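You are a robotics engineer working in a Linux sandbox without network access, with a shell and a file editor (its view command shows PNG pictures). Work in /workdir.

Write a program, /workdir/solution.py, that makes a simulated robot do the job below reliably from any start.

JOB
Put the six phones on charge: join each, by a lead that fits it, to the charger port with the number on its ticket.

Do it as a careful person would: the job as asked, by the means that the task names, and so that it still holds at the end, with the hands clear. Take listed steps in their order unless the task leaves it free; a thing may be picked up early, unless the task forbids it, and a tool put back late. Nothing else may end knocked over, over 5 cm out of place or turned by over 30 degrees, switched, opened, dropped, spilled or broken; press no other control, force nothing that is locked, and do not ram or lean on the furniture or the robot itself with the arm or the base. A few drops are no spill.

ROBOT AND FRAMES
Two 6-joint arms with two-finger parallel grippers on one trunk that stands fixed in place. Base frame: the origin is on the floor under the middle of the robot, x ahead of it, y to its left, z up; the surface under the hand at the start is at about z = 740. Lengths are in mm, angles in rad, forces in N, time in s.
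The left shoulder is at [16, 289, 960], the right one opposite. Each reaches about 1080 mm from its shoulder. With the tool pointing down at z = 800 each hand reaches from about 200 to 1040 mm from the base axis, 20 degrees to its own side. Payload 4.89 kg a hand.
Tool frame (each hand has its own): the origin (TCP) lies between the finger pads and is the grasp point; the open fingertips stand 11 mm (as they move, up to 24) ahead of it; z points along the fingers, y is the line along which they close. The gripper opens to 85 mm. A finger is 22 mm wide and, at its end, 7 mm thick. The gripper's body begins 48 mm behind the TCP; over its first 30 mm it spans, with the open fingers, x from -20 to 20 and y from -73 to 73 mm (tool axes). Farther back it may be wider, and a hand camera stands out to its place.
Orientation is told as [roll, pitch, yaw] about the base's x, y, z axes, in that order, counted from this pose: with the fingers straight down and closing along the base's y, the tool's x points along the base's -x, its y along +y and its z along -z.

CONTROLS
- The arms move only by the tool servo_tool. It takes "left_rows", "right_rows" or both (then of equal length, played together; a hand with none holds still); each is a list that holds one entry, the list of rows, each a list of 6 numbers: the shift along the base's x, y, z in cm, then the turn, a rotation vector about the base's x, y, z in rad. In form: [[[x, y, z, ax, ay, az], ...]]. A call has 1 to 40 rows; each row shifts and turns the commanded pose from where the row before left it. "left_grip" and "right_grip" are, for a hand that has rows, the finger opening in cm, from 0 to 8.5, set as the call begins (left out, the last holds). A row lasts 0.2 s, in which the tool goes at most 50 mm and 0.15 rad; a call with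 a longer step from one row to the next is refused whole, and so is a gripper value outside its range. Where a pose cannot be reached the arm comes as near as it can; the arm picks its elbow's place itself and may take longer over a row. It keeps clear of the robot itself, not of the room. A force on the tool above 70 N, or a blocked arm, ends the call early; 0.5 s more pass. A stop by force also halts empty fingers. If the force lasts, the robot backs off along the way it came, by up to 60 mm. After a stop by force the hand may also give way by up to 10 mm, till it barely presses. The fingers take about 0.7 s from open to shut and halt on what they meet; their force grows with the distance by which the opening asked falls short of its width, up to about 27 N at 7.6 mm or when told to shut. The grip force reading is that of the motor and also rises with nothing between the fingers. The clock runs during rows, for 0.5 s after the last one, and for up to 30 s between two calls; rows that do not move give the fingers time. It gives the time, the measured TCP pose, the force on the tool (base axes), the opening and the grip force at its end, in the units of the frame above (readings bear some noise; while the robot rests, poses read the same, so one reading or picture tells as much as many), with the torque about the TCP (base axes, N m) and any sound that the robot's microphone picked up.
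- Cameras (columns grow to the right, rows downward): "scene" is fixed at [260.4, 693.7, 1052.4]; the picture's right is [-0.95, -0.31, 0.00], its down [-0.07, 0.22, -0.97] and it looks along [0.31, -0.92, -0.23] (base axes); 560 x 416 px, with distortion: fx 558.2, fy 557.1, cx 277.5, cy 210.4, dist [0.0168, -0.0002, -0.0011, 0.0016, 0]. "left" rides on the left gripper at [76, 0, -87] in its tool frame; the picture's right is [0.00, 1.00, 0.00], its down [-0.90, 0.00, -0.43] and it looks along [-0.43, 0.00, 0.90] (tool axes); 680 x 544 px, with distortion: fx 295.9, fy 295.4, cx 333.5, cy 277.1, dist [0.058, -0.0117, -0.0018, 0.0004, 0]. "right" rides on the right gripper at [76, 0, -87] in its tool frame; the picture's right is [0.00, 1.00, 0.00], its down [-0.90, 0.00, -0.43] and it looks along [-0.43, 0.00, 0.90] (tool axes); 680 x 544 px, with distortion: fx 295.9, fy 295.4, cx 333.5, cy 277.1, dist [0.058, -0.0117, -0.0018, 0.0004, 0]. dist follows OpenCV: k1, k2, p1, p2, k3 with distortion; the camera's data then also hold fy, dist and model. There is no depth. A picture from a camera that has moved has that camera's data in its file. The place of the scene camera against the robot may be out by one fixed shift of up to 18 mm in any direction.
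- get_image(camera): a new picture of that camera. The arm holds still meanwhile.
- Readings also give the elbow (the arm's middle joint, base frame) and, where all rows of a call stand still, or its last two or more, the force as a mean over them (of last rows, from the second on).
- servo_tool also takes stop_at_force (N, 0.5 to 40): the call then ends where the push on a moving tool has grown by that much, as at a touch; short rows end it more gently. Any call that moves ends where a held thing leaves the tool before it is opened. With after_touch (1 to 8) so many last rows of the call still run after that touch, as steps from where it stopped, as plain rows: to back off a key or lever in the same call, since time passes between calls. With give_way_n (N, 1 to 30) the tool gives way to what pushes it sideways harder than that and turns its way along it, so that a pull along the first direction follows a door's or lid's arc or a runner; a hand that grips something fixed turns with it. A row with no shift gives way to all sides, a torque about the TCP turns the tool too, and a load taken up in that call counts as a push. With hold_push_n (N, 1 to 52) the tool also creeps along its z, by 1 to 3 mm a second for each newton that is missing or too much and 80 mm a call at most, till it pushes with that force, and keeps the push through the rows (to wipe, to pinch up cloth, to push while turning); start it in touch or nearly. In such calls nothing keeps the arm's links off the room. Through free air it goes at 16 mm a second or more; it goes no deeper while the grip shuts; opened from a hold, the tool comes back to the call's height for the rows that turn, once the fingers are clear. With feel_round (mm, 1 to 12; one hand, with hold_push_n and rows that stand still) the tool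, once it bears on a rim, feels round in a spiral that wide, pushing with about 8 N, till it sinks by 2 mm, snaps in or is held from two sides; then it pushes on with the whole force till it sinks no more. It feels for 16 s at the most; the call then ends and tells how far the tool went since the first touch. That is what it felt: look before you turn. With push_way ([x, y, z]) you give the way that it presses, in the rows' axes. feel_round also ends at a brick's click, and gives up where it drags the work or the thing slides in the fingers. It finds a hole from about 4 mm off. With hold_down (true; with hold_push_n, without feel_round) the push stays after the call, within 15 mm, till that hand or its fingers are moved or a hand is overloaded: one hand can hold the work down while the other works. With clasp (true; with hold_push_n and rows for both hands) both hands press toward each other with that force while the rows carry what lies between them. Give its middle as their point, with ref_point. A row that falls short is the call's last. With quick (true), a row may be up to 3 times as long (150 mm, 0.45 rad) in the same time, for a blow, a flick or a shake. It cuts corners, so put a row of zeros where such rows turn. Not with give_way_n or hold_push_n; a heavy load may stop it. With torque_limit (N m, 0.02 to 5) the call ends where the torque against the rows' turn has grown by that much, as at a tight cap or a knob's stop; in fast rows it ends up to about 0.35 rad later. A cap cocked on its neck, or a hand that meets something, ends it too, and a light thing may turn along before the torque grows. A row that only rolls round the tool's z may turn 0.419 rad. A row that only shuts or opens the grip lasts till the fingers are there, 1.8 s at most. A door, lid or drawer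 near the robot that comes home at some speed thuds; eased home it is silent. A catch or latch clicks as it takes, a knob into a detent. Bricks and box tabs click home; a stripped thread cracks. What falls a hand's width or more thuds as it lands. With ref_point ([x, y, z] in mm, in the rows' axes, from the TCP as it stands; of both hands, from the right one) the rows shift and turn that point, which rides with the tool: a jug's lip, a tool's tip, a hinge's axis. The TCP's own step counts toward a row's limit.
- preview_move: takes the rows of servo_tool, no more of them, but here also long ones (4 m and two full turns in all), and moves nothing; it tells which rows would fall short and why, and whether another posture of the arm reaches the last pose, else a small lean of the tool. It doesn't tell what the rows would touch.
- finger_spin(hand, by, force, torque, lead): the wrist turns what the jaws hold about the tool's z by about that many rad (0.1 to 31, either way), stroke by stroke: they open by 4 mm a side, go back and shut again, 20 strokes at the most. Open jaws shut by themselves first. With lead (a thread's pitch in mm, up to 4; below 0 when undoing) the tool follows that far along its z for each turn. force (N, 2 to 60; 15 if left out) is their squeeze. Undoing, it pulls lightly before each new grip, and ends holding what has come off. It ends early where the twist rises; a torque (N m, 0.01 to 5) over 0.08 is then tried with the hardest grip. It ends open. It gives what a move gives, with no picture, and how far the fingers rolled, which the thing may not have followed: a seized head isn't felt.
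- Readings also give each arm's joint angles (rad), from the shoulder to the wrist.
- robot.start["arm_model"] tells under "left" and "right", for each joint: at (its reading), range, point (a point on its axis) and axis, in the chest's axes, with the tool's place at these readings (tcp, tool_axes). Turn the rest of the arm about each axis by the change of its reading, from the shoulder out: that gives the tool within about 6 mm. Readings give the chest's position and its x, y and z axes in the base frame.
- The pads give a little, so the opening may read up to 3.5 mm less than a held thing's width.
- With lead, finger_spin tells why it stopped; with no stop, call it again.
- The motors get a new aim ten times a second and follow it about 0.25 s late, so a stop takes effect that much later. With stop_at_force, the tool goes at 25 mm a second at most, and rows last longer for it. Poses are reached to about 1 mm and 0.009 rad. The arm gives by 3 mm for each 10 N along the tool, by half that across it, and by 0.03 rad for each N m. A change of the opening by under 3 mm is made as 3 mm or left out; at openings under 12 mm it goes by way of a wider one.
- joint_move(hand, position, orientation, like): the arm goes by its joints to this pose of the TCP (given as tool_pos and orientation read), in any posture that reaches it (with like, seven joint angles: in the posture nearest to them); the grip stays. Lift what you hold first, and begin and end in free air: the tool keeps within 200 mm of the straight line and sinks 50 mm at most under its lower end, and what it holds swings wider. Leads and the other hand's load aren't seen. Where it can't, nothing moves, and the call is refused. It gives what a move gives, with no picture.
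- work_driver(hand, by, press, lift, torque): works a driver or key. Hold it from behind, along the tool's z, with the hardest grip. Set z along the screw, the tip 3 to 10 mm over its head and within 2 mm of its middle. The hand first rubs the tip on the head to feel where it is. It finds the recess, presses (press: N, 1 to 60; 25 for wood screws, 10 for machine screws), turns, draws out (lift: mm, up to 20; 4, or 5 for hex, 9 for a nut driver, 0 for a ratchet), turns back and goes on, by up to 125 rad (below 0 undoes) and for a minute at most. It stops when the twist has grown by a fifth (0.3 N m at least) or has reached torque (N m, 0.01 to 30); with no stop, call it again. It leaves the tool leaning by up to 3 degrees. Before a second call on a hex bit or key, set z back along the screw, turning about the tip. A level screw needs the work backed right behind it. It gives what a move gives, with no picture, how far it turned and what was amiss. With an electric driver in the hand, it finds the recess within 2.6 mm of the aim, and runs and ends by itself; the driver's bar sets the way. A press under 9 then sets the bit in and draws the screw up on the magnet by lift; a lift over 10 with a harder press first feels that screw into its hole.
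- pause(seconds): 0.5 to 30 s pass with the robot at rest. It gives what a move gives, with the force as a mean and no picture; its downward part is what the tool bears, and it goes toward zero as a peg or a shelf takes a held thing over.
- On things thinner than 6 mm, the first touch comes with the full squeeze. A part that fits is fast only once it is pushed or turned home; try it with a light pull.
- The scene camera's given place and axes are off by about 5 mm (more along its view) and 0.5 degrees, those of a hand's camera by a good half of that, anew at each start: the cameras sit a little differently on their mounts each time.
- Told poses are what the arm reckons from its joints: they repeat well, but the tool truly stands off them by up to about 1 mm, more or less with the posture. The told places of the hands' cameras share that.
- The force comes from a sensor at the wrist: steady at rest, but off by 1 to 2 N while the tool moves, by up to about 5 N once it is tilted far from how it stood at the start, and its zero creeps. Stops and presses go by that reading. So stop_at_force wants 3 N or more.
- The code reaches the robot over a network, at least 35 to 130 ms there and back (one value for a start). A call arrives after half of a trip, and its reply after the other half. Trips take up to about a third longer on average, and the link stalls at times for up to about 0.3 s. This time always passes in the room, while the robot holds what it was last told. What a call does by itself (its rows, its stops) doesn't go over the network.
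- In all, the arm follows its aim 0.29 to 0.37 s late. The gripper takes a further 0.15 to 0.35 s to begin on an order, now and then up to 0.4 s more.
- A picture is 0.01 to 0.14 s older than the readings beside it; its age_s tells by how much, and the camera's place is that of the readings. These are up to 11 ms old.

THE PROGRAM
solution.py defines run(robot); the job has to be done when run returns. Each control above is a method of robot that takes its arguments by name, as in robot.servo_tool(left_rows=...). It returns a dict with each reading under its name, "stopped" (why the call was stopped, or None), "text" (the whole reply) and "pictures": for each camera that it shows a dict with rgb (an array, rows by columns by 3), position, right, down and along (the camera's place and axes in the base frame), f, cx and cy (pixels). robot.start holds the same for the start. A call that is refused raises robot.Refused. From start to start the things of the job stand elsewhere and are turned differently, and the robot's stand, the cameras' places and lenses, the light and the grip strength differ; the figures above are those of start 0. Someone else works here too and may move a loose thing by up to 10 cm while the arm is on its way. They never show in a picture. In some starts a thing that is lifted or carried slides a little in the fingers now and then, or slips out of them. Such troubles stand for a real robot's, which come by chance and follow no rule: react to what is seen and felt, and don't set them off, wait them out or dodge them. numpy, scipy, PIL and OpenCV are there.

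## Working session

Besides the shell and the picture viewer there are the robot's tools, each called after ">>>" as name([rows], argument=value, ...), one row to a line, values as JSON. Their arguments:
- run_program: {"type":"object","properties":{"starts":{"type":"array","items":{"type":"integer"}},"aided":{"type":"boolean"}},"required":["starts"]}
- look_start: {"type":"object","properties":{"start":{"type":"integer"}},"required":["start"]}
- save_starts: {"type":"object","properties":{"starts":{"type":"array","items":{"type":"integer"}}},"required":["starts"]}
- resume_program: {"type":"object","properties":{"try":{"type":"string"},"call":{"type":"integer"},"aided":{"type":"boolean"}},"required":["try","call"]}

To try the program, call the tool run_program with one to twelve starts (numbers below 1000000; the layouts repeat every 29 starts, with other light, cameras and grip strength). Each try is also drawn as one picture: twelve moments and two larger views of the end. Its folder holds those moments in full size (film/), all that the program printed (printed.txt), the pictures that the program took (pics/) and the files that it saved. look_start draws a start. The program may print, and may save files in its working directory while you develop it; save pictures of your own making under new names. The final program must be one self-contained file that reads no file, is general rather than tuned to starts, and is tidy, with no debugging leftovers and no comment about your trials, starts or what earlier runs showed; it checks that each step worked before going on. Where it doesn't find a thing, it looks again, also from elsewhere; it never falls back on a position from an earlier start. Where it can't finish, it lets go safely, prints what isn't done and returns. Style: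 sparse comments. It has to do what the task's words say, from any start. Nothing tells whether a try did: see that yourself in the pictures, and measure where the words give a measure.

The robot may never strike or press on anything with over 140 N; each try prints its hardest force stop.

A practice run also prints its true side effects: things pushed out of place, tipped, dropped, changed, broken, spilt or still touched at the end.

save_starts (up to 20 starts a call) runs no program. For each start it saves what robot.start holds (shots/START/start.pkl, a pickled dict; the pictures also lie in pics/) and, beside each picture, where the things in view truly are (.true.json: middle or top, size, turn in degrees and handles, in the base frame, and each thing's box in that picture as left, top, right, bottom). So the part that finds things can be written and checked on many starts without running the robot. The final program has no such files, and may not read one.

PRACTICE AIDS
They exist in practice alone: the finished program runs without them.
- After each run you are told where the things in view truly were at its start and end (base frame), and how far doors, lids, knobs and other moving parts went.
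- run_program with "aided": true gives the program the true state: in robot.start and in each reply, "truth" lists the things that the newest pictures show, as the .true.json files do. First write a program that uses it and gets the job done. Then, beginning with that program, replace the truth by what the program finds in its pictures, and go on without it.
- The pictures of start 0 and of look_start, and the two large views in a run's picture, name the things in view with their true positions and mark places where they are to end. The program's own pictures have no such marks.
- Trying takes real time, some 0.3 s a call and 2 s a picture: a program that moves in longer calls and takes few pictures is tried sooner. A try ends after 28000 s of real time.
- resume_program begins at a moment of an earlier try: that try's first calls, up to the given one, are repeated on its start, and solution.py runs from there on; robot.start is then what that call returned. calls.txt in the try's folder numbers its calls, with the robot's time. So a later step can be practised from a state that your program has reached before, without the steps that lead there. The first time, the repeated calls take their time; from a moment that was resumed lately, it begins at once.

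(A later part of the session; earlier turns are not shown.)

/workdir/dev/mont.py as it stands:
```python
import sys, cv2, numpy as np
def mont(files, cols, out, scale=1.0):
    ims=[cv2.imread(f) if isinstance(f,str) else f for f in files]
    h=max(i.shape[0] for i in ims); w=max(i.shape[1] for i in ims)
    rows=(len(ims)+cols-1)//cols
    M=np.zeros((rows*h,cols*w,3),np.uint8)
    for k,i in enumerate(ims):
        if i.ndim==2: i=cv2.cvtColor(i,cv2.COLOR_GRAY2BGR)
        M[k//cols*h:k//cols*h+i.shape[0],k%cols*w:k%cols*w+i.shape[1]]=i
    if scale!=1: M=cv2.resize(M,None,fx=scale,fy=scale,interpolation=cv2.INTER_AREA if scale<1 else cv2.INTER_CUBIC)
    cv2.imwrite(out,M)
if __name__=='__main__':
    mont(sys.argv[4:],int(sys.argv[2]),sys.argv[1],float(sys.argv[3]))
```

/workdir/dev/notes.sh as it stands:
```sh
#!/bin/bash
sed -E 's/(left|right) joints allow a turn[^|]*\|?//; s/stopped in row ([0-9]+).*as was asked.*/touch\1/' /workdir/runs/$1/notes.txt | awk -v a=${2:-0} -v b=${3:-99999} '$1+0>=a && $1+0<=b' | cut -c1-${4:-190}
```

>>> run_program(starts=[17,18,19,20,21,22,23,24,25,26,27,28], aided=true)

```text
start 17: the program ran to its end; ended at 765 s after 470 calls; force stops 0; side effects: none; picture: runs/020_start17/film.png
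truly, at the start (base frame, mm): white charging lead middle [557.0, 178.0, 742.0]; wide plug middle [640.0, 117.0, 744.0], turned -111.0 degrees; small flat plug middle [658.0, 166.0, 744.0], turned -111.0 degrees; black charging lead middle [554.0, 18.0, 742.0]; wide plug middle [657.0, 18.0, 744.0], turned -76.0 degrees; round pin plug middle [647.0, 69.0, 744.0], turned -76.0 degrees; white charging lead middle [596.0, -89.0, 743.0]; wide plug middle [699.0, -82.0, 745.0], turned -71.0 degrees; small flat plug middle [680.0, -32.0, 744.0], turned -71.0 degrees; white charging lead middle [623.0, -163.0, 744.0]; wide plug middle [721.0, -135.0, 744.0], turned -89.0 degrees; small flat plug middle [722.0, -187.0, 744.0], turned -89.0 degrees; black charging lead middle [600.0, -258.0, 742.0]; wide plug middle [702.0, -250.0, 744.0], turned -101.0 degrees; round pin plug middle [695.0, -302.0, 744.0], turned -101.0 degrees; white charging lead middle [609.0, -428.0, 742.0]
truly, at the end (base frame, mm): white charging lead middle [695.0, 61.0, 766.0]; wide plug middle [765.0, -75.0, 772.0], turned -90.0 degrees; small flat plug middle [763.0, 196.0, 772.0], turned -90.0 degrees; black charging lead middle [686.0, -11.0, 763.0]; wide plug middle [765.0, -135.0, 772.0], turned -90.0 degrees; round pin plug middle [767.0, 109.0, 772.0], turned -89.0 degrees; white charging lead middle [673.0, -37.0, 757.0]; wide plug middle [765.0, -45.0, 772.0], turned -90.0 degrees; small flat plug middle [763.0, 28.0, 772.0], turned -90.0 degrees; white charging lead middle [678.0, -163.0, 760.0]; wide plug middle [765.0, -105.0, 772.0], turned -90.0 degrees; small flat plug middle [764.0, -267.0, 772.0], turned -91.0 degrees; black charging lead middle [672.0, -273.0, 755.0];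 wide plug middle [765.0, -195.0, 772.0], turned -89.0 degrees; round pin plug middle [768.0, -350.0, 772.0], turned -90.0 degrees; white charging lead middle [696.0, -300.0, 766.0]
calls 470 real 1513 cpu 82

start 18: the program ran to its end; ended at 692 s after 441 calls; force stops 0; side effects: none; picture: runs/020_start18/film.png
truly, at the start (base frame, mm): white charging lead middle [597.0, 146.0, 742.0]; wide plug middle [694.0, 112.0, 744.0], turned -95.0 degrees; small flat plug middle [698.0, 164.0, 744.0], turned -95.0 degrees; black charging lead middle [695.0, -15.0, 742.0]; wide plug middle [796.0, 5.0, 744.0], turned -64.0 degrees; round pin plug middle [776.0, 53.0, 744.0], turned -64.0 degrees; white charging lead middle [637.0, -149.0, 742.0]; wide plug middle [737.0, -173.0, 744.0], turned -89.0 degrees; small flat plug middle [735.0, -121.0, 744.0], turned -89.0 degrees; white charging lead middle [642.0, -248.0, 742.0]; wide plug middle [741.0, -221.0, 744.0], turned -89.0 degrees; small flat plug middle [740.0, -273.0, 744.0], turned -89.0 degrees; black charging lead middle [648.0, -371.0, 742.0]; wide plug middle [731.0, -311.0, 744.0], turned -69.0 degrees; round pin plug middle [752.0, -359.0, 744.0], turned -69.0 degrees; white charging lead middle [672.0, -532.0, 742.0]
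truly, at the end (base frame, mm): white charging lead middle [745.0, 10.0, 766.0]; wide plug middle [815.0, -125.0, 772.0], turned -90.0 degrees; small flat plug middle [814.0, 144.0, 772.0], turned -90.0 degrees; black charging lead middle [736.0, -63.0, 763.0]; wide plug middle [815.0, -185.0, 772.0], turned -91.0 degrees; round pin plug middle [817.0, 60.0, 772.0], turned -89.0 degrees; white charging lead middle [717.0, -59.0, 756.0]; wide plug middle [815.0, -95.0, 772.0], turned -90.0 degrees; small flat plug middle [814.0, -22.0, 772.0], turned -90.0 degrees; white charging lead middle [723.0, -237.0, 755.0]; wide plug middle [815.0, -155.0, 772.0], turned -90.0 degrees; small flat plug middle [814.0, -318.0, 772.0], turned -90.0 degrees; black charging lead middle [721.0, -324.0, 756.0]; wide plug middle [815.0, -245.0, 772.0], turned -89.0 degrees; round pin plug middle [817.0, -400.0, 772.0], turned -90.0 degrees; white charging lead middle [746.0, -350.0, 765.0]
calls 441 real 1412 cpu 72

start 19: the program ran to its end; ended at 817 s after 559 calls; force stops 0; side effects: none; picture: runs/020_start19/film.png
truly, at the start (base frame, mm): white charging lead middle [551.0, 233.0, 742.0]; wide plug middle [637.0, 177.0, 744.0], turned -108.0 degrees; small flat plug middle [653.0, 226.0, 744.0], turned -108.0 degrees; black charging lead middle [632.0, 105.0, 742.0]; wide plug middle [732.0, 79.0, 744.0], turned -90.0 degrees; round pin plug middle [735.0, 131.0, 744.0], turned -90.0 degrees; white charging lead middle [639.0, -17.0, 742.0]; wide plug middle [742.0, -12.0, 744.0], turned -73.0 degrees; small flat plug middle [725.0, 38.0, 744.0], turned -73.0 degrees; white charging lead middle [638.0, -90.0, 744.0]; wide plug middle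 [737.0, -65.0, 745.0], turned -92.0 degrees; small flat plug middle [736.0, -118.0, 744.0], turned -92.0 degrees; black charging lead middle [595.0, -294.0, 742.0]; wide plug middle [691.0, -261.0, 744.0], turned -85.0 degrees; round pin plug middle [698.0, -312.0, 744.0], turned -85.0 degrees; white charging lead middle [648.0, -479.0, 742.0]
truly, at the end (base frame, mm): white charging lead middle [695.0, 110.0, 766.0]; wide plug middle [765.0, -25.0, 772.0], turned -90.0 degrees; small flat plug middle [764.0, 245.0, 772.0], turned -90.0 degrees; black charging lead middle [687.0, 39.0, 763.0]; wide plug middle [765.0, -85.0, 772.0], turned -91.0 degrees; round pin plug middle [768.0, 160.0, 772.0], turned -89.0 degrees; white charging lead middle [666.0, 39.0, 756.0]; wide plug middle [765.0, 5.0, 772.0], turned -90.0 degrees; small flat plug middle [762.0, 77.0, 772.0], turned -90.0 degrees; white charging lead middle [672.0, -136.0, 755.0]; wide plug middle [765.0, -55.0, 772.0], turned -90.0 degrees; small flat plug middle [764.0, -218.0, 772.0], turned -90.0 degrees; black charging lead middle [671.0, -222.0, 756.0]; wide plug middle [765.0, -145.0, 772.0], turned -89.0 degrees; white charging lead middle [696.0, -249.0, 765.0]; wide plug middle [765.0, -115.0, 772.0], turned -90.0 degrees
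calls 559 real 1812 cpu 101

start 20: the program ran to its end; ended at 748 s after 497 calls; force stops 0; side effects: none; picture: runs/020_start20/film.png
truly, at the start (base frame, mm): white charging lead middle [593.0, 218.0, 742.0]; wide plug middle [692.0, 190.0, 744.0], turned -91.0 degrees; small flat plug middle [692.0, 242.0, 744.0], turned -91.0 degrees; black charging lead middle [714.0, 80.0, 742.0]; wide plug middle [817.0, 76.0, 744.0], turned -77.0 degrees; round pin plug middle [808.0, 128.0, 744.0], turned -78.0 degrees; white charging lead middle [631.0, 16.0, 742.0]; wide plug middle [724.0, -28.0, 744.0], turned -102.0 degrees; small flat plug middle [728.0, 8.0, 744.0], turned -111.0 degrees; white charging lead middle [622.0, -115.0, 742.0]; wide plug middle [713.0, -69.0, 744.0], turned -78.0 degrees; small flat plug middle [723.0, -120.0, 744.0], turned -78.0 degrees; black charging lead middle [718.0, -262.0, 742.0]; wide plug middle [818.0, -245.0, 744.0], turned -95.0 degrees; round pin plug middle [817.0, -297.0, 744.0], turned -95.0 degrees; white charging lead middle [622.0, -318.0, 742.0]
truly, at the end (base frame, mm): white charging lead middle [744.0, 110.0, 766.0]; wide plug middle [815.0, -25.0, 772.0], turned -90.0 degrees; small flat plug middle [813.0, 244.0, 772.0], turned -89.0 degrees; black charging lead middle [736.0, 37.0, 763.0]; wide plug middle [815.0, -85.0, 772.0], turned -91.0 degrees; round pin plug middle [818.0, 160.0, 772.0], turned -90.0 degrees; white charging lead middle [717.0, 42.0, 756.0]; wide plug middle [815.0, 5.0, 772.0], turned -91.0 degrees; small flat plug middle [814.0, 78.0, 772.0], turned -90.0 degrees; white charging lead middle [722.0, -136.0, 756.0]; wide plug middle [815.0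, -55.0, 772.0], turned -89.0 degrees; small flat plug middle [813.0, -217.0, 772.0], turned -90.0 degrees; black charging lead middle [722.0, -223.0, 755.0]; wide plug middle [815.0, -145.0, 772.0], turned -90.0 degrees; round pin plug middle [818.0, -300.0, 772.0], turned -90.0 degrees; white charging lead middle [746.0, -250.0, 766.0]
calls 497 real 1613 cpu 85

start 21: the program ran to its end; ended at 1526 s after 997 calls; force stops 0; side effects: none; picture: runs/020_start21/film.png
truly, at the start (base frame, mm): white charging lead middle [606.0, 211.0, 742.0]; wide plug middle [707.0, 191.0, 744.0], turned -87.0 degrees; small flat plug middle [703.0, 243.0, 744.0], turned -87.0 degrees; black charging lead middle [608.0, 108.0, 742.0]; wide plug middle [706.0, 78.0, 744.0], turned -93.0 degrees; round pin plug middle [711.0, 130.0, 744.0], turned -93.0 degrees; white charging lead middle [631.0, -22.0, 742.0]; wide plug middle [726.0, -62.0, 744.0], turned -99.0 degrees; small flat plug middle [732.0, -11.0, 744.0], turned -99.0 degrees; white charging lead middle [607.0, -179.0, 742.0]; wide plug middle [689.0, -119.0, 744.0], turned -69.0 degrees; small flat plug middle [707.0, -168.0, 744.0], turned -69.0 degrees; black charging lead middle [628.0, -306.0, 742.0]; wide plug middle [711.0, -256.0, 744.0], turned -78.0 degrees; round pin plug middle [736.0, -302.0, 744.0], turned -75.0 degrees; white charging lead middle [609.0, -349.0, 744.0]
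truly, at the end (base frame, mm): white charging lead middle [695.0, 110.0, 765.0]; wide plug middle [765.0, -25.0, 772.0], turned -90.0 degrees; small flat plug middle [764.0, 245.0, 772.0], turned -90.0 degrees; black charging lead middle [617.0, 227.0, 758.0]; wide plug middle [558.0, 243.0, 749.0], turned 7.0 degrees; round pin plug middle [767.0, 161.0, 772.0], turned 91.0 degrees; white charging lead middle [667.0, 40.0, 756.0]; wide plug middle [765.0, 5.0, 772.0], turned -90.0 degrees; small flat plug middle [764.0, 77.0, 772.0], turned -90.0 degrees; white charging lead middle [672.0, -137.0, 755.0]; wide plug middle [765.0, -55.0, 772.0], turned -90.0 degrees; small flat plug middle [764.0, -218.0, 772.0], turned -90.0 degrees; black charging lead middle [671.0, -223.0, 756.0]; wide plug middle [765.0, -145.0, 772.0], turned -90.0 degrees; round pin plug middle [767.0, -299.0, 772.0], turned -90.0 degrees; white charging lead middle [696.0, -250.0, 765.0]
Phone 4 is not on charge.
calls 997 real 3231 cpu 156

start 22: the program ran to its end; ended at 695 s after 443 calls; force stops 0; side effects: none; picture: runs/020_start22/film.png
truly, at the start (base frame, mm): white charging lead middle [683.0, 164.0, 744.0]; wide plug middle [782.0, 171.0, 747.0], turned -69.0 degrees; small flat plug middle [770.0, 225.0, 744.0], turned -69.0 degrees; black charging lead middle [745.0, 142.0, 742.0]; wide plug middle [831.0, 83.0, 744.0], turned -111.0 degrees; round pin plug middle [848.0, 131.0, 744.0], turned -110.0 degrees; white charging lead middle [739.0, -11.0, 742.0]; wide plug middle [814.0, -82.0, 744.0], turned -119.0 degrees; small flat plug middle [838.0, -35.0, 744.0], turned -119.0 degrees; white charging lead middle [748.0, -154.0, 742.0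]; wide plug middle [847.0, -179.0, 744.0], turned -119.0 degrees; small flat plug middle [820.0, -224.0, 744.0], turned -119.0 degrees; black charging lead middle [718.0, -273.0, 742.0]; wide plug middle [816.0, -302.0, 744.0], turned -121.0 degrees; round pin plug middle [791.0, -348.0, 744.0], turned -121.0 degrees; white charging lead middle [746.0, -474.0, 742.0]
truly, at the end (base frame, mm): white charging lead middle [795.0, 60.0, 766.0]; wide plug middle [865.0, -75.0, 772.0], turned -90.0 degrees; small flat plug middle [863.0, 195.0, 772.0], turned -90.0 degrees; black charging lead middle [786.0, -12.0, 763.0]; wide plug middle [865.0, -134.0, 772.0], turned -93.0 degrees; round pin plug middle [868.0, 110.0, 772.0], turned -90.0 degrees; white charging lead middle [766.0, -7.0, 756.0]; wide plug middle [865.0, -45.0, 772.0], turned -90.0 degrees; small flat plug middle [863.0, 28.0, 772.0], turned -90.0 degrees; white charging lead middle [772.0, -187.0, 755.0]; wide plug middle [865.0, -105.0, 772.0], turned -89.0 degrees; small flat plug middle [863.0, -268.0, 772.0], turned -90.0 degrees; black charging lead middle [771.0, -273.0, 756.0]; wide plug middle [865.0, -195.0, 772.0], turned -88.0 degrees; round pin plug middle [867.0, -350.0, 772.0], turned -90.0 degrees; white charging lead middle [796.0, -300.0, 765.0]
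calls 443 real 1499 cpu 69

start 23: the program ran to its end; ended at 706 s after 448 calls; force stops 0; side effects: none; picture: runs/020_start23/film.png
truly, at the start (base frame, mm): white charging lead middle [660.0, 242.0, 742.0]; wide plug middle [753.0, 198.0, 744.0], turned -101.0 degrees; small flat plug middle [762.0, 249.0, 744.0], turned -101.0 degrees; black charging lead middle [569.0, 34.0, 744.0]; wide plug middle [666.0, 63.0, 745.0], turned -57.0 degrees; round pin plug middle [641.0, 114.0, 744.0], turned -57.0 degrees; white charging lead middle [637.0, 21.0, 742.0]; wide plug middle [722.0, -36.0, 744.0], turned -110.0 degrees; small flat plug middle [738.0, 13.0, 744.0], turned -109.0 degrees; white charging lead middle [593.0, -95.0, 742.0]; wide plug middle [695.0, -107.0, 744.0], turned -112.0 degrees; small flat plug middle [674.0, -155.0, 744.0], turned -112.0 degrees; black charging lead middle [663.0, -206.0, 742.0]; wide plug middle [754.0, -160.0, 744.0], turned -78.0 degrees; round pin plug middle [767.0, -211.0, 744.0], turned -78.0 degrees; white charging lead middle [526.0, -361.0, 742.0]
truly, at the end (base frame, mm): white charging lead middle [694.0, 109.0, 766.0]; wide plug middle [765.0, -25.0, 772.0], turned -90.0 degrees; small flat plug middle [763.0, 244.0, 772.0], turned -89.0 degrees; black charging lead middle [686.0, 38.0, 763.0]; wide plug middle [765.0, -85.0, 772.0], turned -90.0 degrees; round pin plug middle [768.0, 160.0, 772.0], turned -90.0 degrees; white charging lead middle [666.0, 41.0, 756.0]; wide plug middle [765.0, 6.0, 772.0], turned -92.0 degrees; small flat plug middle [763.0, 79.0, 772.0], turned -90.0 degrees; white charging lead middle [671.0, -136.0, 755.0]; wide plug middle [765.0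, -56.0, 772.0], turned -86.0 degrees; small flat plug middle [763.0, -217.0, 772.0], turned -90.0 degrees; black charging lead middle [672.0, -222.0, 755.0]; wide plug middle [765.0, -145.0, 772.0], turned -90.0 degrees; round pin plug middle [768.0, -300.0, 772.0], turned -90.0 degrees; white charging lead middle [695.0, -249.0, 765.0]
calls 448 real 1472 cpu 67

start 24: the program ran to its end; ended at 541 s after 349 calls; force stops 0; side effects: none; picture: runs/020_start24/film.png
truly, at the start (base frame, mm): white charging lead middle [518.0, 218.0, 742.0]; wide plug middle [599.0, 155.0, 744.0], turned -113.0 degrees; small flat plug middle [619.0, 203.0, 744.0], turned -113.0 degrees; black charging lead middle [569.0, 76.0, 742.0]; wide plug middle [672.0, 73.0, 744.0], turned -78.0 degrees; round pin plug middle [664.0, 124.0, 744.0], turned -78.0 degrees; white charging lead middle [510.0, -62.0, 742.0]; wide plug middle [607.0, -97.0, 744.0], turned -96.0 degrees; small flat plug middle [611.0, -46.0, 744.0], turned -96.0 degrees; white charging lead middle [597.0, -178.0, 742.0]; wide plug middle [700.0, -174.0, 744.0], turned -103.0 degrees; small flat plug middle [687.0, -225.0, 744.0], turned -103.0 degrees; black charging lead middle [592.0, -294.0, 742.0]; wide plug middle [693.0, -313.0, 744.0], turned -116.0 degrees; round pin plug middle [672.0, -361.0, 744.0], turned -116.0 degrees; white charging lead middle [443.0, -382.0, 742.0]
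truly, at the end (base frame, mm): white charging lead middle [645.0, 60.0, 766.0]; wide plug middle [715.0, -75.0, 772.0], turned -90.0 degrees; small flat plug middle [714.0, 194.0, 772.0], turned -89.0 degrees; black charging lead middle [636.0, -13.0, 763.0]; wide plug middle [715.0, -135.0, 772.0], turned -90.0 degrees; round pin plug middle [717.0, 110.0, 772.0], turned -90.0 degrees; white charging lead middle [616.0, -6.0, 756.0]; wide plug middle [715.0, -45.0, 772.0], turned -90.0 degrees; small flat plug middle [713.0, 27.0, 772.0], turned -90.0 degrees; white charging lead middle [622.0, -187.0, 755.0]; wide plug middle [715.0, -105.0, 772.0], turned -89.0 degrees; small flat plug middle [714.0, -268.0, 772.0], turned -90.0 degrees; black charging lead middle [621.0, -272.0, 756.0]; wide plug middle [715.0, -195.0, 772.0], turned -90.0 degrees; round pin plug middle [717.0, -349.0, 772.0], turned -90.0 degrees; white charging lead middle [646.0, -301.0, 765.0]
calls 349 real 1132 cpu 46

start 25: the program ran to its end; ended at 1738 s after 1116 calls; force stops 0; side effects: none; picture: runs/020_start25/film.png
truly, at the start (base frame, mm): white charging lead middle [748.0, 171.0, 742.0]; wide plug middle [850.0, 185.0, 744.0], turned -67.0 degrees; small flat plug middle [829.0, 233.0, 744.0], turned -67.0 degrees; black charging lead middle [708.0, 66.0, 743.0]; wide plug middle [809.0, 47.0, 745.0], turned -87.0 degrees; round pin plug middle [809.0, 97.0, 744.0], turned -85.0 degrees; white charging lead middle [750.0, 12.0, 743.0]; wide plug middle [827.0, -57.0, 744.0], turned -116.0 degrees; small flat plug middle [849.0, -9.0, 744.0], turned -117.0 degrees; white charging lead middle [706.0, -170.0, 742.0]; wide plug middle [798.0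, -126.0, 744.0], turned -80.0 degrees; small flat plug middle [807.0, -178.0, 744.0], turned -80.0 degrees; black charging lead middle [736.0, -263.0, 742.0]; wide plug middle [834.0, -232.0, 744.0], turned -87.0 degrees; round pin plug middle [838.0, -284.0, 744.0], turned -87.0 degrees; white charging lead middle [626.0, -415.0, 742.0]
truly, at the end (base frame, mm): white charging lead middle [813.0, 112.0, 797.0]; wide plug middle [865.0, -25.0, 772.0], turned -90.0 degrees; small flat plug middle [864.0, 245.0, 772.0], turned -89.0 degrees; black charging lead middle [726.0, 62.0, 782.0]; wide plug middle [780.0, -19.0, 749.0], turned -81.0 degrees; round pin plug middle [833.0, 152.0, 815.0], turned -85.0 degrees; white charging lead middle [776.0, 77.0, 788.0]; wide plug middle [863.0, 10.0, 772.0], turned -106.0 degrees; small flat plug middle [863.0, 79.0, 772.0], turned -90.0 degrees; white charging lead middle [773.0, -127.0, 755.0]; wide plug middle [864.0, -54.0, 771.0], turned -93.0 degrees; small flat plug middle [864.0, -218.0, 772.0], turned -90.0 degrees; black charging lead middle [771.0, -222.0, 755.0]; wide plug middle [865.0, -145.0, 772.0], turned -90.0 degrees; round pin plug middle [867.0, -299.0, 772.0], turned -91.0 degrees; white charging lead middle [794.0, -253.0, 765.0]
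Phone 4 is not on charge.
calls 1116 real 3446 cpu 239

start 26: the program ran to its end; ended at 703 s after 445 calls; force stops 0; side effects: none; picture: runs/020_start26/film.png
truly, at the start (base frame, mm): white charging lead middle [529.0, 234.0, 742.0]; wide plug middle [629.0, 214.0, 744.0], turned -87.0 degrees; small flat plug middle [626.0, 265.0, 744.0], turned -87.0 degrees; black charging lead middle [628.0, 203.0, 743.0]; wide plug middle [691.0, 124.0, 744.0], turned -130.0 degrees; round pin plug middle [727.0, 163.0, 744.0], turned -130.0 degrees; white charging lead middle [658.0, 74.0, 742.0]; wide plug middle [728.0, -1.0, 744.0], turned -122.0 degrees; small flat plug middle [755.0, 43.0, 744.0], turned -122.0 degrees; white charging lead middle [611.0, -173.0, 743.0]; wide plug middle [696.0, -112.0, 744.0], turned -68.0 degrees; small flat plug middle [710.0, -161.0, 745.0], turned -67.0 degrees; black charging lead middle [676.0, -219.0, 744.0]; wide plug middle [769.0, -223.0, 744.0], turned -110.0 degrees; round pin plug middle [773.0, -275.0, 744.0], turned -112.0 degrees; white charging lead middle [626.0, -344.0, 742.0]
truly, at the end (base frame, mm): white charging lead middle [694.0, 110.0, 766.0]; wide plug middle [765.0, -25.0, 772.0], turned -90.0 degrees; small flat plug middle [763.0, 245.0, 772.0], turned -90.0 degrees; black charging lead middle [685.0, 38.0, 763.0]; wide plug middle [765.0, -85.0, 772.0], turned -92.0 degrees; round pin plug middle [768.0, 159.0, 772.0], turned -89.0 degrees; white charging lead middle [667.0, 39.0, 756.0]; wide plug middle [765.0, 5.0, 772.0], turned -90.0 degrees; small flat plug middle [764.0, 78.0, 772.0], turned -90.0 degrees; white charging lead middle [680.0, -124.0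, 755.0]; wide plug middle [765.0, -55.0, 772.0], turned -90.0 degrees; small flat plug middle [764.0, -217.0, 772.0], turned -92.0 degrees; black charging lead middle [674.0, -210.0, 758.0]; wide plug middle [765.0, -145.0, 772.0], turned -89.0 degrees; round pin plug middle [768.0, -299.0, 772.0], turned -90.0 degrees; white charging lead middle [696.0, -250.0, 765.0]
calls 445 real 1627 cpu 77

start 27: the program ran to its end; ended at 524 s after 351 calls; force stops 0; side effects: none; picture: runs/020_start27/film.png
truly, at the start (base frame, mm): white charging lead middle [515.0, 264.0, 742.0]; wide plug middle [602.0, 208.0, 744.0], turned -108.0 degrees; small flat plug middle [617.0, 257.0, 744.0], turned -108.0 degrees; black charging lead middle [473.0, 160.0, 742.0]; wide plug middle [564.0, 111.0, 744.0], turned -104.0 degrees; round pin plug middle [579.0, 160.0, 744.0], turned -104.0 degrees; white charging lead middle [481.0, 39.0, 742.0]; wide plug middle [555.0, -33.0, 744.0], turned -120.0 degrees; small flat plug middle [580.0, 13.0, 744.0], turned -120.0 degrees; white charging lead middle [554.0, -107.0, 742.0]; wide plug middle [654.0, -129.0, 744.0], turned -117.0 degrees; small flat plug middle [629.0, -175.0, 744.0], turned -117.0 degrees; black charging lead middle [477.0, -260.0, 742.0]; wide plug middle [579.0, -249.0, 744.0], turned -98.0 degrees; round pin plug middle [573.0, -301.0, 744.0], turned -98.0 degrees; white charging lead middle [515.0, -367.0, 742.0]
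truly, at the end (base frame, mm): white charging lead middle [595.0, 110.0, 766.0]; wide plug middle [665.0, -25.0, 772.0], turned -90.0 degrees; small flat plug middle [664.0, 245.0, 772.0], turned -90.0 degrees; black charging lead middle [586.0, 38.0, 763.0]; wide plug middle [665.0, -84.0, 772.0], turned -91.0 degrees; round pin plug middle [668.0, 159.0, 772.0], turned -89.0 degrees; white charging lead middle [567.0, 44.0, 756.0]; wide plug middle [665.0, 5.0, 772.0], turned -90.0 degrees; small flat plug middle [663.0, 77.0, 772.0], turned -90.0 degrees; white charging lead middle [572.0, -137.0, 755.0]; wide plug middle [665.0, -55.0, 772.0], turned -89.0 degrees; small flat plug middle [664.0, -218.0, 772.0], turned -90.0 degrees; black charging lead middle [570.0, -223.0, 756.0]; wide plug middle [665.0, -145.0, 772.0], turned -88.0 degrees; round pin plug middle [666.0, -300.0, 772.0], turned -90.0 degrees; white charging lead middle [596.0, -250.0, 765.0]
calls 351 real 1183 cpu 46

start 28: the program ran to its end; ended at 713 s after 462 calls; force stops 0; side effects: none; picture: runs/020_start28/film.png
truly, at the start (base frame, mm): white charging lead middle [570.0, 167.0, 742.0]; wide plug middle [671.0, 189.0, 744.0], turned -63.0 degrees; small flat plug middle [646.0, 235.0, 744.0], turned -63.0 degrees; black charging lead middle [576.0, 26.0, 742.0]; wide plug middle [679.0, 55.0, 744.0], turned -61.0 degrees; round pin plug middle [646.0, 99.0, 744.0], turned -64.0 degrees; white charging lead middle [571.0, 9.0, 746.0]; wide plug middle [662.0, -37.0, 745.0], turned -100.0 degrees; small flat plug middle [673.0, 14.0, 745.0], turned -103.0 degrees; white charging lead middle [651.0, -109.0, 742.0]; wide plug middle [737.0,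 -52.0, 744.0], turned -71.0 degrees; small flat plug middle [752.0, -102.0, 744.0], turned -71.0 degrees; black charging lead middle [585.0, -212.0, 742.0]; wide plug middle [685.0, -189.0, 744.0], turned -92.0 degrees; round pin plug middle [685.0, -241.0, 744.0], turned -92.0 degrees; white charging lead middle [562.0, -350.0, 742.0]
truly, at the end (base frame, mm): white charging lead middle [695.0, 110.0, 766.0]; wide plug middle [765.0, -25.0, 772.0], turned -90.0 degrees; small flat plug middle [763.0, 245.0, 772.0], turned -90.0 degrees; black charging lead middle [686.0, 35.0, 762.0]; wide plug middle [765.0, -85.0, 772.0], turned -90.0 degrees; round pin plug middle [767.0, 159.0, 772.0], turned -89.0 degrees; white charging lead middle [667.0, 40.0, 755.0]; wide plug middle [765.0, 5.0, 772.0], turned -90.0 degrees; small flat plug middle [764.0, 77.0, 772.0], turned -90.0 degrees; white charging lead middle [672.0, -138.0, 756.0]; wide plug middle [765.0, -56.0, 772.0], turned -87.0 degrees; small flat plug middle [764.0, -219.0, 772.0], turned -90.0 degrees; black charging lead middle [671.0, -222.0, 755.0]; wide plug middle [765.0, -145.0, 772.0], turned -89.0 degrees; round pin plug middle [766.0, -300.0, 772.0], turned -90.0 degrees; white charging lead middle [696.0, -250.0, 766.0]
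calls 462 real 1469 cpu 83
```

```bash
cd /workdir/dev; python sumry.py 020
```

```text
17 s4w 1a 1w s3a s3a s3ac 6a 6w 3w 3a 4a 4w 2a 2w s5wc 5a 5w | calls 
18 s4wc s5a 1a 1w s6w 3a 3w 6a 6w 4a 4w 2a 2w 5ac~ 5a 5w | calls 
19 s4w s5a !shift:no@73 s5a !shift:no@87 s5a !shift:no@101 s5w 1a 1w 3w 3a 6ac~ 6w 6a 4a 4wc~ 4w 2a 2w 5a~ 5ac~ 5ac~ 5a 5w | calls 5
20 s4wc s6wc 1a 1w 6a 6w 3w 3a 4ac~ 4ac~ s4wc 4ac~ 4a 4w 5a 5w 2a 2w | calls 
21 s4w 1a 1w 3a 3w 6a 6w 4a 4wc~ 4wc~ 4wc~ 4w[25None@360] 4wc~ 4wc~ s5wc 5a 5w 2a 2wc~ 2w 4w[25None@618] 4w 4wc~ 4w POP@705[25None@728] s4a s4a s4ac 4ac~ 4ac~ 4ac~ 4a 4wc~ 4wc~ | Phone 4 is not on charge. calls 9
22 s5a 1a 1w 3a 3w 6a 6w s4w 4a 4w s2wc 2a 2w 5ac~ 5a 5w | calls 
23 s4wc 1a 1w s3ac 6w 6a 3w 3a 4ac~ 4a 4w 2a 2w s5w 5a 5w | calls 
24 1a 1w 3a 3w 6a 6w 4a 4w 5a 5w 2a 2w | calls 
25 s4a s4w s4wc s4wc s5a s5a s5ac 1a 1w s6w 3a 3w 6a 6w[25None@399] 6w s2wc 4a !take:the@482 4ac~ 4ac~ 4a 4w[25None@601] 4wc~ 4wc POP@661~ 1ac~ 1ac~ 1a 2a 2w !take:something@788 2w !take:something@804 2w !take:something@824 2wc~ 2w 5ac~ 5a 5w 4w[8partly@978] 4wc~ 4wc~ | Phone 4 is not on charge. calls 11
26 s6ac s6wc 1w 1a 3w 3a 6ac~ 6w 6a s4w 4a 4w 5a 5w 2a 2w | calls 
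27 1a 1w 3a 3w 6a 6w 4a 4w 2a 2w 5a 5w | calls 
28 s4a s4w s4ac 1a 1w s5w 6w 6a 3w 3a 4a 4w 2a 2w 5a 5a 5w | calls 
```

```bash
cd /workdir/dev; ./notes.sh 020_start21 225 730 170 | grep -v "^[0-9]* *link[1235] " | head -170
```

```text
229 close <b.round 699.1,129.0 -3d s0.57> TRUE round [701.0, 129.0, 744.0] -3d t0
232    . l [691.4 129.6 766.6] F [ 0.8 -0.5  1.7] w 17.6  touch9
234 take left grip([699.1 129. ] -3d w9 p-0.35) -> table 740.47 width 9.2
240    . l [757.3 160.1 795.4] F [-21.    1.2   3.2] w 8.8  heard: snap
241 insert -> home
249 survey 6 plugs cpu 45 order 4:m40 5:m40 2:m40
249       link4 lead4(<b.round 783.8,165.5 0d s1.00 IN><b.wide 663.4,87.5 -46d s0.66> m40)
249 plug_in <-  lead4(<b.round 783.8,165.5 0d s1.00 IN><b.wide 663.4,87.5 -46d s0.66> m40) 1
255 close <b.wide 662.7,86.4 -46d s0.55> TRUE wide  [663.0, 87.0, 745.0] -46d t0
257 centre grip([643.9 105.8] -46d w5 p0) -> grip([644.2 106.1] -46d w5 p0)
261    . l [644.  105.7 764.3] F [-0.4 -0.9  1.6] w 12.8  touch9
263 take left grip([644.2 106.1] -46d w5 p0) -> table 740.5 width 6.0
266    . l [619.8 121.1 765.4] F [-0.4 -1.   1.1] w 6.0  touch4
268 shift -> <b.wide 646.8,120.3 -3d s1.00>
274 survey 6 plugs cpu 50 order 4:m40 5:m40 2:m40
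274       link4 lead4(<b.round 786.8,162.9 0d s1.00 IN><b.wide 659.2,99.4 -40d s0.74> m40)
274 plug_in <-  lead4(<b.round 786.8,162.9 0d s1.00 IN><b.wide 659.2,99.4 -40d s0.74> m40) 1
280 close <b.wide 658.0,98.6 -40d s0.72> TRUE wide  [658.0, 100.0, 745.0] -39d t2
282 centre grip([630.1 123.4] -39d w5 p0) -> grip([629.5 122.6] -39d w5 p0)
286    . l [630.  123.2 764.3] F [-0.5 -0.6  0.9] w 12.8  touch9
288 take left grip([629.5 122.6] -39d w5 p0) -> table 740.5 width 3.2
293 shift -> <b.wide 627.1,117.8 -7d s1.00>
299 survey 7 plugs cpu 54 order 4:m40 5:m40 2:m40
299       link4 lead4(<b.round 783.6,169.6 0d s1.00 IN><b.wide 674.0,57.8 -36d s0.77> m40)
299       spare (<b.round 687.4,182.6 160d s0.45>)
299 plug_in <-  lead4(<b.round 783.6,169.6 0d s1.00 IN><b.wide 674.0,57.8 -36d s0.77> m40) 1
305 close <b.wide 673.2,56.5 -35d up1.7 t-8 s0.65> TRUE wide  [673.0, 58.0, 746.0] -35d t7
307 centre grip([619.7 102.1] -53d w5 p0) -> grip([617.7 100.6] -53d w5 p0)
311    . l [617.9 100.5 764.4] F [-0.6 -0.9  1.3] w 12.8  touch9
313 take left grip([617.7 100.6] -53d w5 p0) -> table 740.6 width 2.4
318 shift -> <b.wide 652.4,122.7 -18d s1.00>
324 survey 6 plugs cpu 58 order 4:m40 5:m40 2:m40
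324       link4 lead4(<b.round 781.4,162.3 0d s1.00 IN><b.wide 633.0,66.8 -49d s0.71> m40)
324 plug_in <-  lead4(<b.round 781.4,162.3 0d s1.00 IN><b.wide 633.0,66.8 -49d s0.71> m40) 1
330 close <b.wide 632.7,65.4 -50d s0.69> TRUE wide  [633.0, 66.0, 746.0] -49d t5
333    . l [626.9  71.9 766.1] F [ 0.4 -0.4  1.1] w 23.6  touch8
335 take left grip([632.7  65.4] -50d w16 p-0.35) -> table 739.97 width 16.0
341    . l [753.4 -84.9 795.7] F [-2.   0.1  0.9] w 16.0  touch16
344    . l [752.7 -85.3 796.1] F [-0.4 -0.5 -0.5] w 16.0  touch15
347    . l [749.  -85.  793.3] F [-0.9 -0.8  0.9] w 16.0  touch12
350    . l [748.3 -83.2 794.5] F [-1.5 -0.3  0.4] w 16.0  touch11
353    . l [748.6 -87.1 795. ] F [-1.1 -0.5  0.9] w 16.0  touch10
356    . l [748.4 -84.5 799.1] F [-0.7 -0.7  0.6] w 16.0  touch11
359    . l [748.8 -84.6 791.1] F [-0.9 -0.6  0.5] w 16.0  touch11
360 insert -> None
373 measure -> ([wide l[778.3 -85.  772.7] r[778.2 -85.3 772.5]])
373 plug_in UNABLE the plug did not go in
379 survey 6 plugs cpu 62 order 4:m40 5:m40 2:m40
379       link4 lead4(<b.round 787.8,166.2 0d s1.00 IN><b.wide 607.7,80.8 13d s0.72> m40)
379 plug_in <-  lead4(<b.round 787.8,166.2 0d s1.00 IN><b.wide 607.7,80.8 13d s0.72> m40) 1
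385 close <b.wide 608.6,81.3 14d s0.61> TRUE wide  [607.0, 81.0, 747.0] 15d t0
387 centre grip([563.9  73.4] -8d w5 p0) -> grip([563.9  73.9] -8d w5 p0)
391    . l [564.1  74.4 764.4] F [-0.5 -0.7  1.1] w 13.2  touch9
393 take left grip([563.9  73.9] -8d w5 p0) -> table 740.6 width 2.8
398 shift -> <b.wide 561.3,81.3 3d s1.00>
404 survey 6 plugs cpu 67 order 4:m40 5:m40 2:m40
404       link4 lead4(<b.round 780.6,167.6 0d s1.00 IN><b.wide 515.9,75.8 -59d s0.68> m40)
404 plug_in <-  lead4(<b.round 780.6,167.6 0d s1.00 IN><b.wide 515.9,75.8 -59d s0.68> m40) 1
410 close <b.wide 515.6,74.8 -63d up2.5 t-12 s0.65> TRUE wide  [516.0, 76.0, 747.0] -64d t10
412 centre grip([497.3 107.5] -61d w5 p0) -> grip([499.1 108.4] -67d w5 p0)
416    . l [499.5 108.5 764.2] F [-0.9 -0.8  1. ] w 13.2  touch9
418 take left grip([499.1 108.4] -67d w5 p0) -> table 740.4 width 2.4
423 shift -> <b.wide 566.4,141.8 -11d s1.00>
429 survey 6 plugs cpu 71 order 5:m40 2:m40 4:m40
429       link4 lead4(<b.round 784.9,161.8 0d s1.00 IN><b.wide 562.1,133.4 -23d s0.97> m40)
429 clear_away <-  lead5(<w.flat 690.1,-419.9 -30d s1.05><w.wide 702.8,-371.2 -31d s1.03> m40) 1
435 close <w.wide 701.9,-371.6 -31d s0.85> TRUE round [767.0, -299.0, 772.0] 0d t0
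437 centre grip([ 669.4 -350. ] -33d w5 p0) -> grip([ 668.6 -351.2] -33d w5 p0)
441    . r [ 669.3 -351.   764.5] F [-0.1 -0.2  0.9] w 13.2  touch9
443 take right grip([ 668.6 -351.2] -33d w5 p0) -> table 740.7 width 3.2
448 shift -> <w.wide 716.0,-331.9 -6d s1.00>
454 survey 6 plugs cpu 77 order 5:m40 2:m40 4:m40
454       link4 lead4(<b.round 785.8,169.1 0d s1.00 IN><b.wide 561.9,133.6 -23d s0.95> m40)
454 plug_in <-  lead5(<w.flat 690.1,-419.7 -29d s1.06><w.wide 717.0,-331.4 -8d s1.05> m40) 0
460 close <w.flat 688.6,-419.8 -31d s0.89> TRUE round [767.0, -299.0, 772.0] 0d t0
463    . r [ 681.  -413.9  766.7] F [0.5 0.3 2.1] w 20.0  touch8
465 take right grip([ 688.6 -419.8] -31d w12 p-0.35) -> table 740.57 width 12.4
471    . r [ 758.4 -385.3  795.7] F [-18.   -0.8   4.2] w 12.4  heard: snap
472 insert -> home
480 survey 6 plugs cpu 80 order 5:m40 2:m40 4:m40
480       link4 lead4(<b.round 783.8,165.6 0d s1.00 IN><b.wide 562.1,133.6 -23d s0.96> m40)
480 plug_in <-  lead5(<w.flat 784.2,-400.7 0d s1.00 IN><w.wide 720.7,-331.9 -0d s1.01> m40) 1
486 close <w.wide 719.8,-331.4 -1d s0.84> TRUE round [767.0, -299.0, 772.0] 0d t0
489    . r [ 711.8 -330.8  766.6] F [1.1 0.2 1.1] w 23.6  touch10
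491 take right grip([ 719.8 -331.4] -1d w16 p-0.35) -> table 740.47 width 16.0
497    . r [ 758.3 -114.8  795.6] F [-20.   -2.8   5. ] w 16.0  heard: snap
498 insert -> home
506 survey 4 plugs cpu 83 order 2:m40 4:m40
506       link4 lead4(<b.round 783.7,165.4 0d s1.00 IN><b.wide 561.5,133.8 -23d s0.98> m40)
506 plug_in <-  lead2(<w.flat 704.7,242.5 3d s1.02><w.wide 707.8,190.8 1d s0.97> m40) 0
512 close <w.flat 704.5,242.8 3d s0.86> TRUE small [703.0, 243.0, 744.0] 3d t0
515    . l [695.9 240.9 766.5] F [ 0.4 -0.3  1.5] w 20.0  touch8
517 take left grip([704.5 242.8] 3d w12 p-0.35) -> table 740.37 width 12.4
523    . l [758.  245.  795.7] F [-17.4  -1.    5.1] w 12.4  heard: snap
524 insert -> home
532 survey 4 plugs cpu 86 order 2:m40 4:m40
532       link4 lead4(<b.round 783.8,165.6 0d s1.00 IN><b.wide 574.3,136.4 -57d s0.80> m40)
532 plug_in <-  lead2(<w.flat 783.7,260.3 0d s1.00 IN><w.wide 708.4,191.0 0d s0.82> m40) 1
538 close <w.wide 707.7,191.0 1d s0.74> TRUE wide  [707.0, 191.0, 744.0] 1d t0
540 centre grip([667.3 190. ] 3d w5 p0) -> grip([667.2 191. ] 3d w5 p0)
544    . l [668.  190.4 764.2] F [-1.  -0.8  1. ] w 12.8  touch9
546 take left grip([667.2 191. ] 3d w5 p0) -> table 740.4 width 3.2
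551 shift -> <w.wide 651.7,182.6 0d s1.00>
557 survey 4 plugs cpu 91 order 2:m40 4:m40
557       link4 lead4(<b.round 786.7,162.9 0d s1.00 IN><b.wide 570.3,135.6 -43d s0.97> m40)
557 plug_in <-  lead2(<w.flat 786.6,257.7 0d s1.00 IN><w.wide 659.4,162.7 -22d s0.83> m40) 1
563 close <w.wide 659.4,162.1 -23d s0.87> TRUE wide  [659.0, 163.0, 744.0] -23d t0
566    . l [651.9 165.1 766.3] F [ 0.4 -0.6  1.4] w 24.0  touch10
568 take left grip([659.4 162.1] -23d w16 p-0.35) -> table 740.17 width 16.0
574    . l [757.8 -25.3 795.3] F [-1.6  0.4  1. ] w 16.0  heard: snap | touch17
574 insert -> home
582 survey 2 plugs cpu 94 order 4:m40
582       link4 lead4(<b.round 783.9,165.5 0d s1.00 IN><b.wide 567.1,133.2 -30d s0.97> m40)
582 plug_in <-  lead4(<b.round 783.9,165.5 0d s1.00 IN><b.wide 567.1,133.2 -30d s0.97> m40) 1
588 close <b.wide 566.8,132.3 -30d s0.63> TRUE wide  [567.0, 133.0, 746.0] -29d t0
591    . l [559.3 136.1 766.4] F [ 0.9 -0.8  1.5] w 24.0  touch9
593 take left grip([566.8 132.3] -30d w16 p-0.35) -> table 740.27 width 16.4
599    . l [751.4 -85.2 794.6] F [-1.5 -0.6  0.5] w 16.4  touch14
602    . l [749.  -84.8 796.9] F [-1.1 -0.1  0.8] w 16.4  touch13
605    . l [751.2 -85.3 794.1] F [-2.6  0.1  3.3] w 16.4  touch15
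608    . l [749.1 -83.6 794.1] F [-0.7 -0.4  0.9] w 16.4  touch13
611    . l [751.9 -85.8 794.7] F [-3.9  2.5  0.5] w 16.4  touch14
614    . l [749.3 -85.5 799.8] F [-1.  -0.3  0.3] w 16.4  touch12
617    . l [749.  -84.7 790.6] F [-0.1 -0.6  0.2] w 16.4  touch12
618 insert -> None
631 measure -> ([wide l[778.7 -85.2 772.2] r[778.2 -85.3 772.5]])
631 plug_in UNABLE the plug did not go in
637 survey 2 plugs cpu 97 order 4:m40
637       link4 lead4(<b.round 786.7,162.9 0d s1.00 IN><b.wide 522.0,121.8 -8d s0.79> m40)
637 plug_in <-  lead4(<b.round 786.7,162.9 0d s1.00 IN><b.wide 522.0,121.8 -8d s0.79> m40) 1
643 close <b.wide 522.8,121.2 -9d up3.6 t1 s0.61> TRUE wide  [522.0, 122.0, 747.0] -7d t0
646    . l [515.1 121.6 766.2] F [ 0.5 -0.8  1.8] w 23.6  touch9
648 take left grip([522.8 121.2] -9d w16 p-0.35) -> table 740.07 width 18.0
661 measure -> ([wide l[778.  -85.1 772.9] r[778.2 -85.3 772.5]])
661 plug_in UNABLE the plug did not go in
667 survey 2 plugs cpu 100 order 4:m40
667       link4 lead4(<b.round 783.5,169.5 0d s1.00 IN><b.wide 518.1,68.5 -13d s0.79> m40)
667 plug_in <-  lead4(<b.round 783.5,169.5 0d s1.00 IN><b.wide 518.1,68.5 -13d s0.79> m40) 1
673 close <b.wide 518.6,67.7 -13d s0.61> TRUE wide  [518.0, 69.0, 747.0] -11d t0
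675 centre grip([483.3  84.6] -54d w5 p0) -> grip([482.5  84. ] -60d w5 p0)
679    . l [482.7  84.3 764.3] F [-0.7 -0.9  0.9] w 13.6  touch9
681 take left grip([482.5  84. ] -60d w5 p0) -> table 740.5 width 2.4
686 shift -> <b.wide 513.1,122.5 -3d s1.00>
692 survey 2 plugs cpu 103 order 4:m40
692       link4 lead4(<b.round 781.4,162.3 0d s1.00 IN><b.wide 476.7,142.8 -59d s0.56> m40)
692 plug_in <-  lead4(<b.round 781.4,162.3 0d s1.00 IN><b.wide 476.7,142.8 -59d s0.56> m40) 1
698 close <b.wide 474.7,142.0 -61d s0.60> TRUE wide  [476.0, 143.0, 747.0] -59d t0
701    . l [470.9 148.9 766.1] F [-0.2 -0.3  1. ] w 24.0  touch9
703 take left grip([474.7 142. ] -61d w16 p-0.35) -> table 739.97 width 16.4
705    . l [726.6 -85.4 825.1] F [-0.8 -0.3  0.4] w 16.4  heard: pop
709    . l [749.4 -85.5 795.3] F [-3.  -0.5  1.3] w 16.4  touch14
712    . l [747.6 -85.4 796.9] F [-0.2 -0.4  0.7] w 16.4  touch11
715    . l [749.5 -85.2 794.3] F [-2.9 -0.1  3.3] w 16.4  touch13
718    . l [747.1 -83.2 795.7] F [-1.9 -0.2  0. ] w 16.4  touch11
721    . l [747.1 -87.2 795.1] F [-1.4  0.2  0.8] w 16.0  touch11
724    . l [747.1 -85.1 800.3] F [-2.6 -0.7  1.1] w 16.0  touch11
727    . l [747.2 -85.5 791.5] F [-3.5 -0.4  0.6] w 16.0  touch12
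728 insert -> None
```

```bash
cd /workdir/dev; cat seq.py; ls ../runs/020_start21/pics | sed -n '1,400p' | awk -F_ '$1+0>=225 && $1+0<=345' | grep png | tr '\n' ' '; python seq.py 020_start21 -120 280 224 249 274 299 324 379
```

```text
"""plan views of the surveys of a run: python seq.py run [n...]"""
import sys,pickle,glob,os,re; sys.path.insert(0,'/workdir/dev')
import numpy as np, cv2
from job import *
from mont import mont
def calls(run):
    out=[]
    with open(f'/workdir/runs/{run}/calls.pkl','rb') as f:
        try:
            while 1: out.append(pickle.load(f))
        except EOFError: pass
    return out
class Run:
    def __init__(s,run):
        s.dir=f'/workdir/runs/{run}'; s.calls={c[0]:c for c in calls(run)}; s.first=min(s.calls)
        s.states=sorted(int(re.findall(r'state_(\d+)',f)[0]) for f in glob.glob(s.dir+'/state_*'))
        shots=[n for n,c in s.calls.items() if c[1]=='get_image']; files=sorted((f for f in glob.glob(s.dir+'/pics/*.png') if not os.path.basename(f).startswith('000')),key=lambda f:int(os.path.basename(f).split('_')[0]))
        s.files=dict(zip(shots[::-1],files[::-1]))
        s.st=s.state(s.states[0]); s.face,s.yc=s.st['face'],s.st['middle']; s.H={h.side:h for h in s.st['hands']}
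    def state(s,n): return pickle.load(open(f'{s.dir}/state_{n}.pkl','rb'))
    def view(s,n):
        _,name,k,r=s.calls[n]; c=k['camera']; p=dict(r['pictures'][c]); h=s.H[c]
        p['rgb']=cv2.imread(s.files[n])[...,::-1].copy()
        m=n
        while s.calls[m][1]=='get_image': m-=1
        h.read(s.calls[m][3]); v=View(p,h.fix); v.finger_row=v.project(h.position+h.axes@[11,0,27-h.opening/6.5])[1]-4; v.side=c; v.truth=r.get('truth')
        return v
    def survey(s,n): return {'left':[s.view(n-1),s.view(n-4)],'right':[s.view(n),s.view(n-3)]}
    def plan(s,n,y0=-420,y1=420,cell=1.0,x0=-300):
        g=level_grid(s.face+x0,s.face+40,s.yc+y0,s.yc+y1,744.5,cell); im=np.zeros(g.shape,np.uint8); V=s.survey(n)
        for side,sg in (('left',1),('right',-1)):
            for v in V[side][::-1]:
                uv=v.project(g); ok=(uv>3).all(2)&(uv[...,0]<676)&(uv[...,1]<v.finger_row)&(sg*(g[...,1]-s.yc)>=0)
                im[ok]=v.warp(v.rgb,g)[ok]
        im=np.ascontiguousarray(im[::-1,::-1]); im=np.clip(im*(110/np.median(im[...,1])),0,255).astype(np.uint8)
        cv2.putText(im,f'{n}',(6,im.shape[0]-8),0,.8,(255,255,0),2); return im
def save(ims,cols,scale=1.0,name='m1'):
    mont([np.ascontiguousarray(i[...,::-1]) if i.ndim==3 else i for i in ims],cols,f'/workdir/out/{name}.png',scale)
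if __name__=='__main__':
    R=Run(sys.argv[1]); y0,y1=int(sys.argv[2]),int(sys.argv[3]); ns=[int(a) for a in sys.argv[4:]] or R.states
    save([R.plan(n,y0,y1) for n in ns],max(1,1700//(y1-y0)))
225_left.png 226_right.png 228_left.png 229_right.png 231_right.png 233_right.png 236_right.png 247_right.png 253_left.png 254_right.png 256_left.png 257_right.png 260_left.png 262_left.png 264_left.png 275_left.png 281_left.png 282_right.png 284_left.png 285_right.png 288_left.png 290_left.png 292_left.png 294_left.png 308_left.png 309_right.png 311_left.png 312_right.png 314_left.png 316_left.png 318_left.png 321_left.png 334_left.png 335_right.png 338_left.png 339_right.png 341_left.png 343_left.png 345_left.png Traceback (most recent call last):
  File "/workdir/dev/seq.py", line 41, in <module>
    save([R.plan(n,y0,y1) for n in ns],max(1,1700//(y1-y0)))
          ~~~~~~^^^^^^^^^
  File "/workdir/dev/seq.py", line 30, in plan
    g=level_grid(s.face+x0,s.face+40,s.yc+y0,s.yc+y1,744.5,cell); im=np.zeros(g.shape,np.uint8); V=s.survey(n)
                                                                                                   ~~~~~~~~^^^
  File "/workdir/dev/seq.py", line 28, in survey
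    def survey(s,n): return {'left':[s.view(n-1),s.view(n-4)],'right':[s.view(n),s.view(n-3)]}
                                                                       ~~~~~~^^^
  File "/workdir/dev/seq.py", line 22, in view
    _,name,k,r=s.calls[n]; c=k['camera']; p=dict(r['pictures'][c]); h=s.H[c]
                             ~^^^^^^^^^^
KeyError: 'camera'
```

```bash
cd /workdir/dev; ls ../runs/020_start21/state_* | sed 's/.*state_//; s/.pkl//' | sort -n | tr '\n' ' '; python seq.py 020_start21 -120 300 223 249 274 299 324 379 404 582
```

```text
44 67 93 119 145 171 197 223 249 274 299 324 379 404 429 454 480 506 532 557 582 637 667 692 760 783 789 795 818 824 849 874 899 924 950 975 
```

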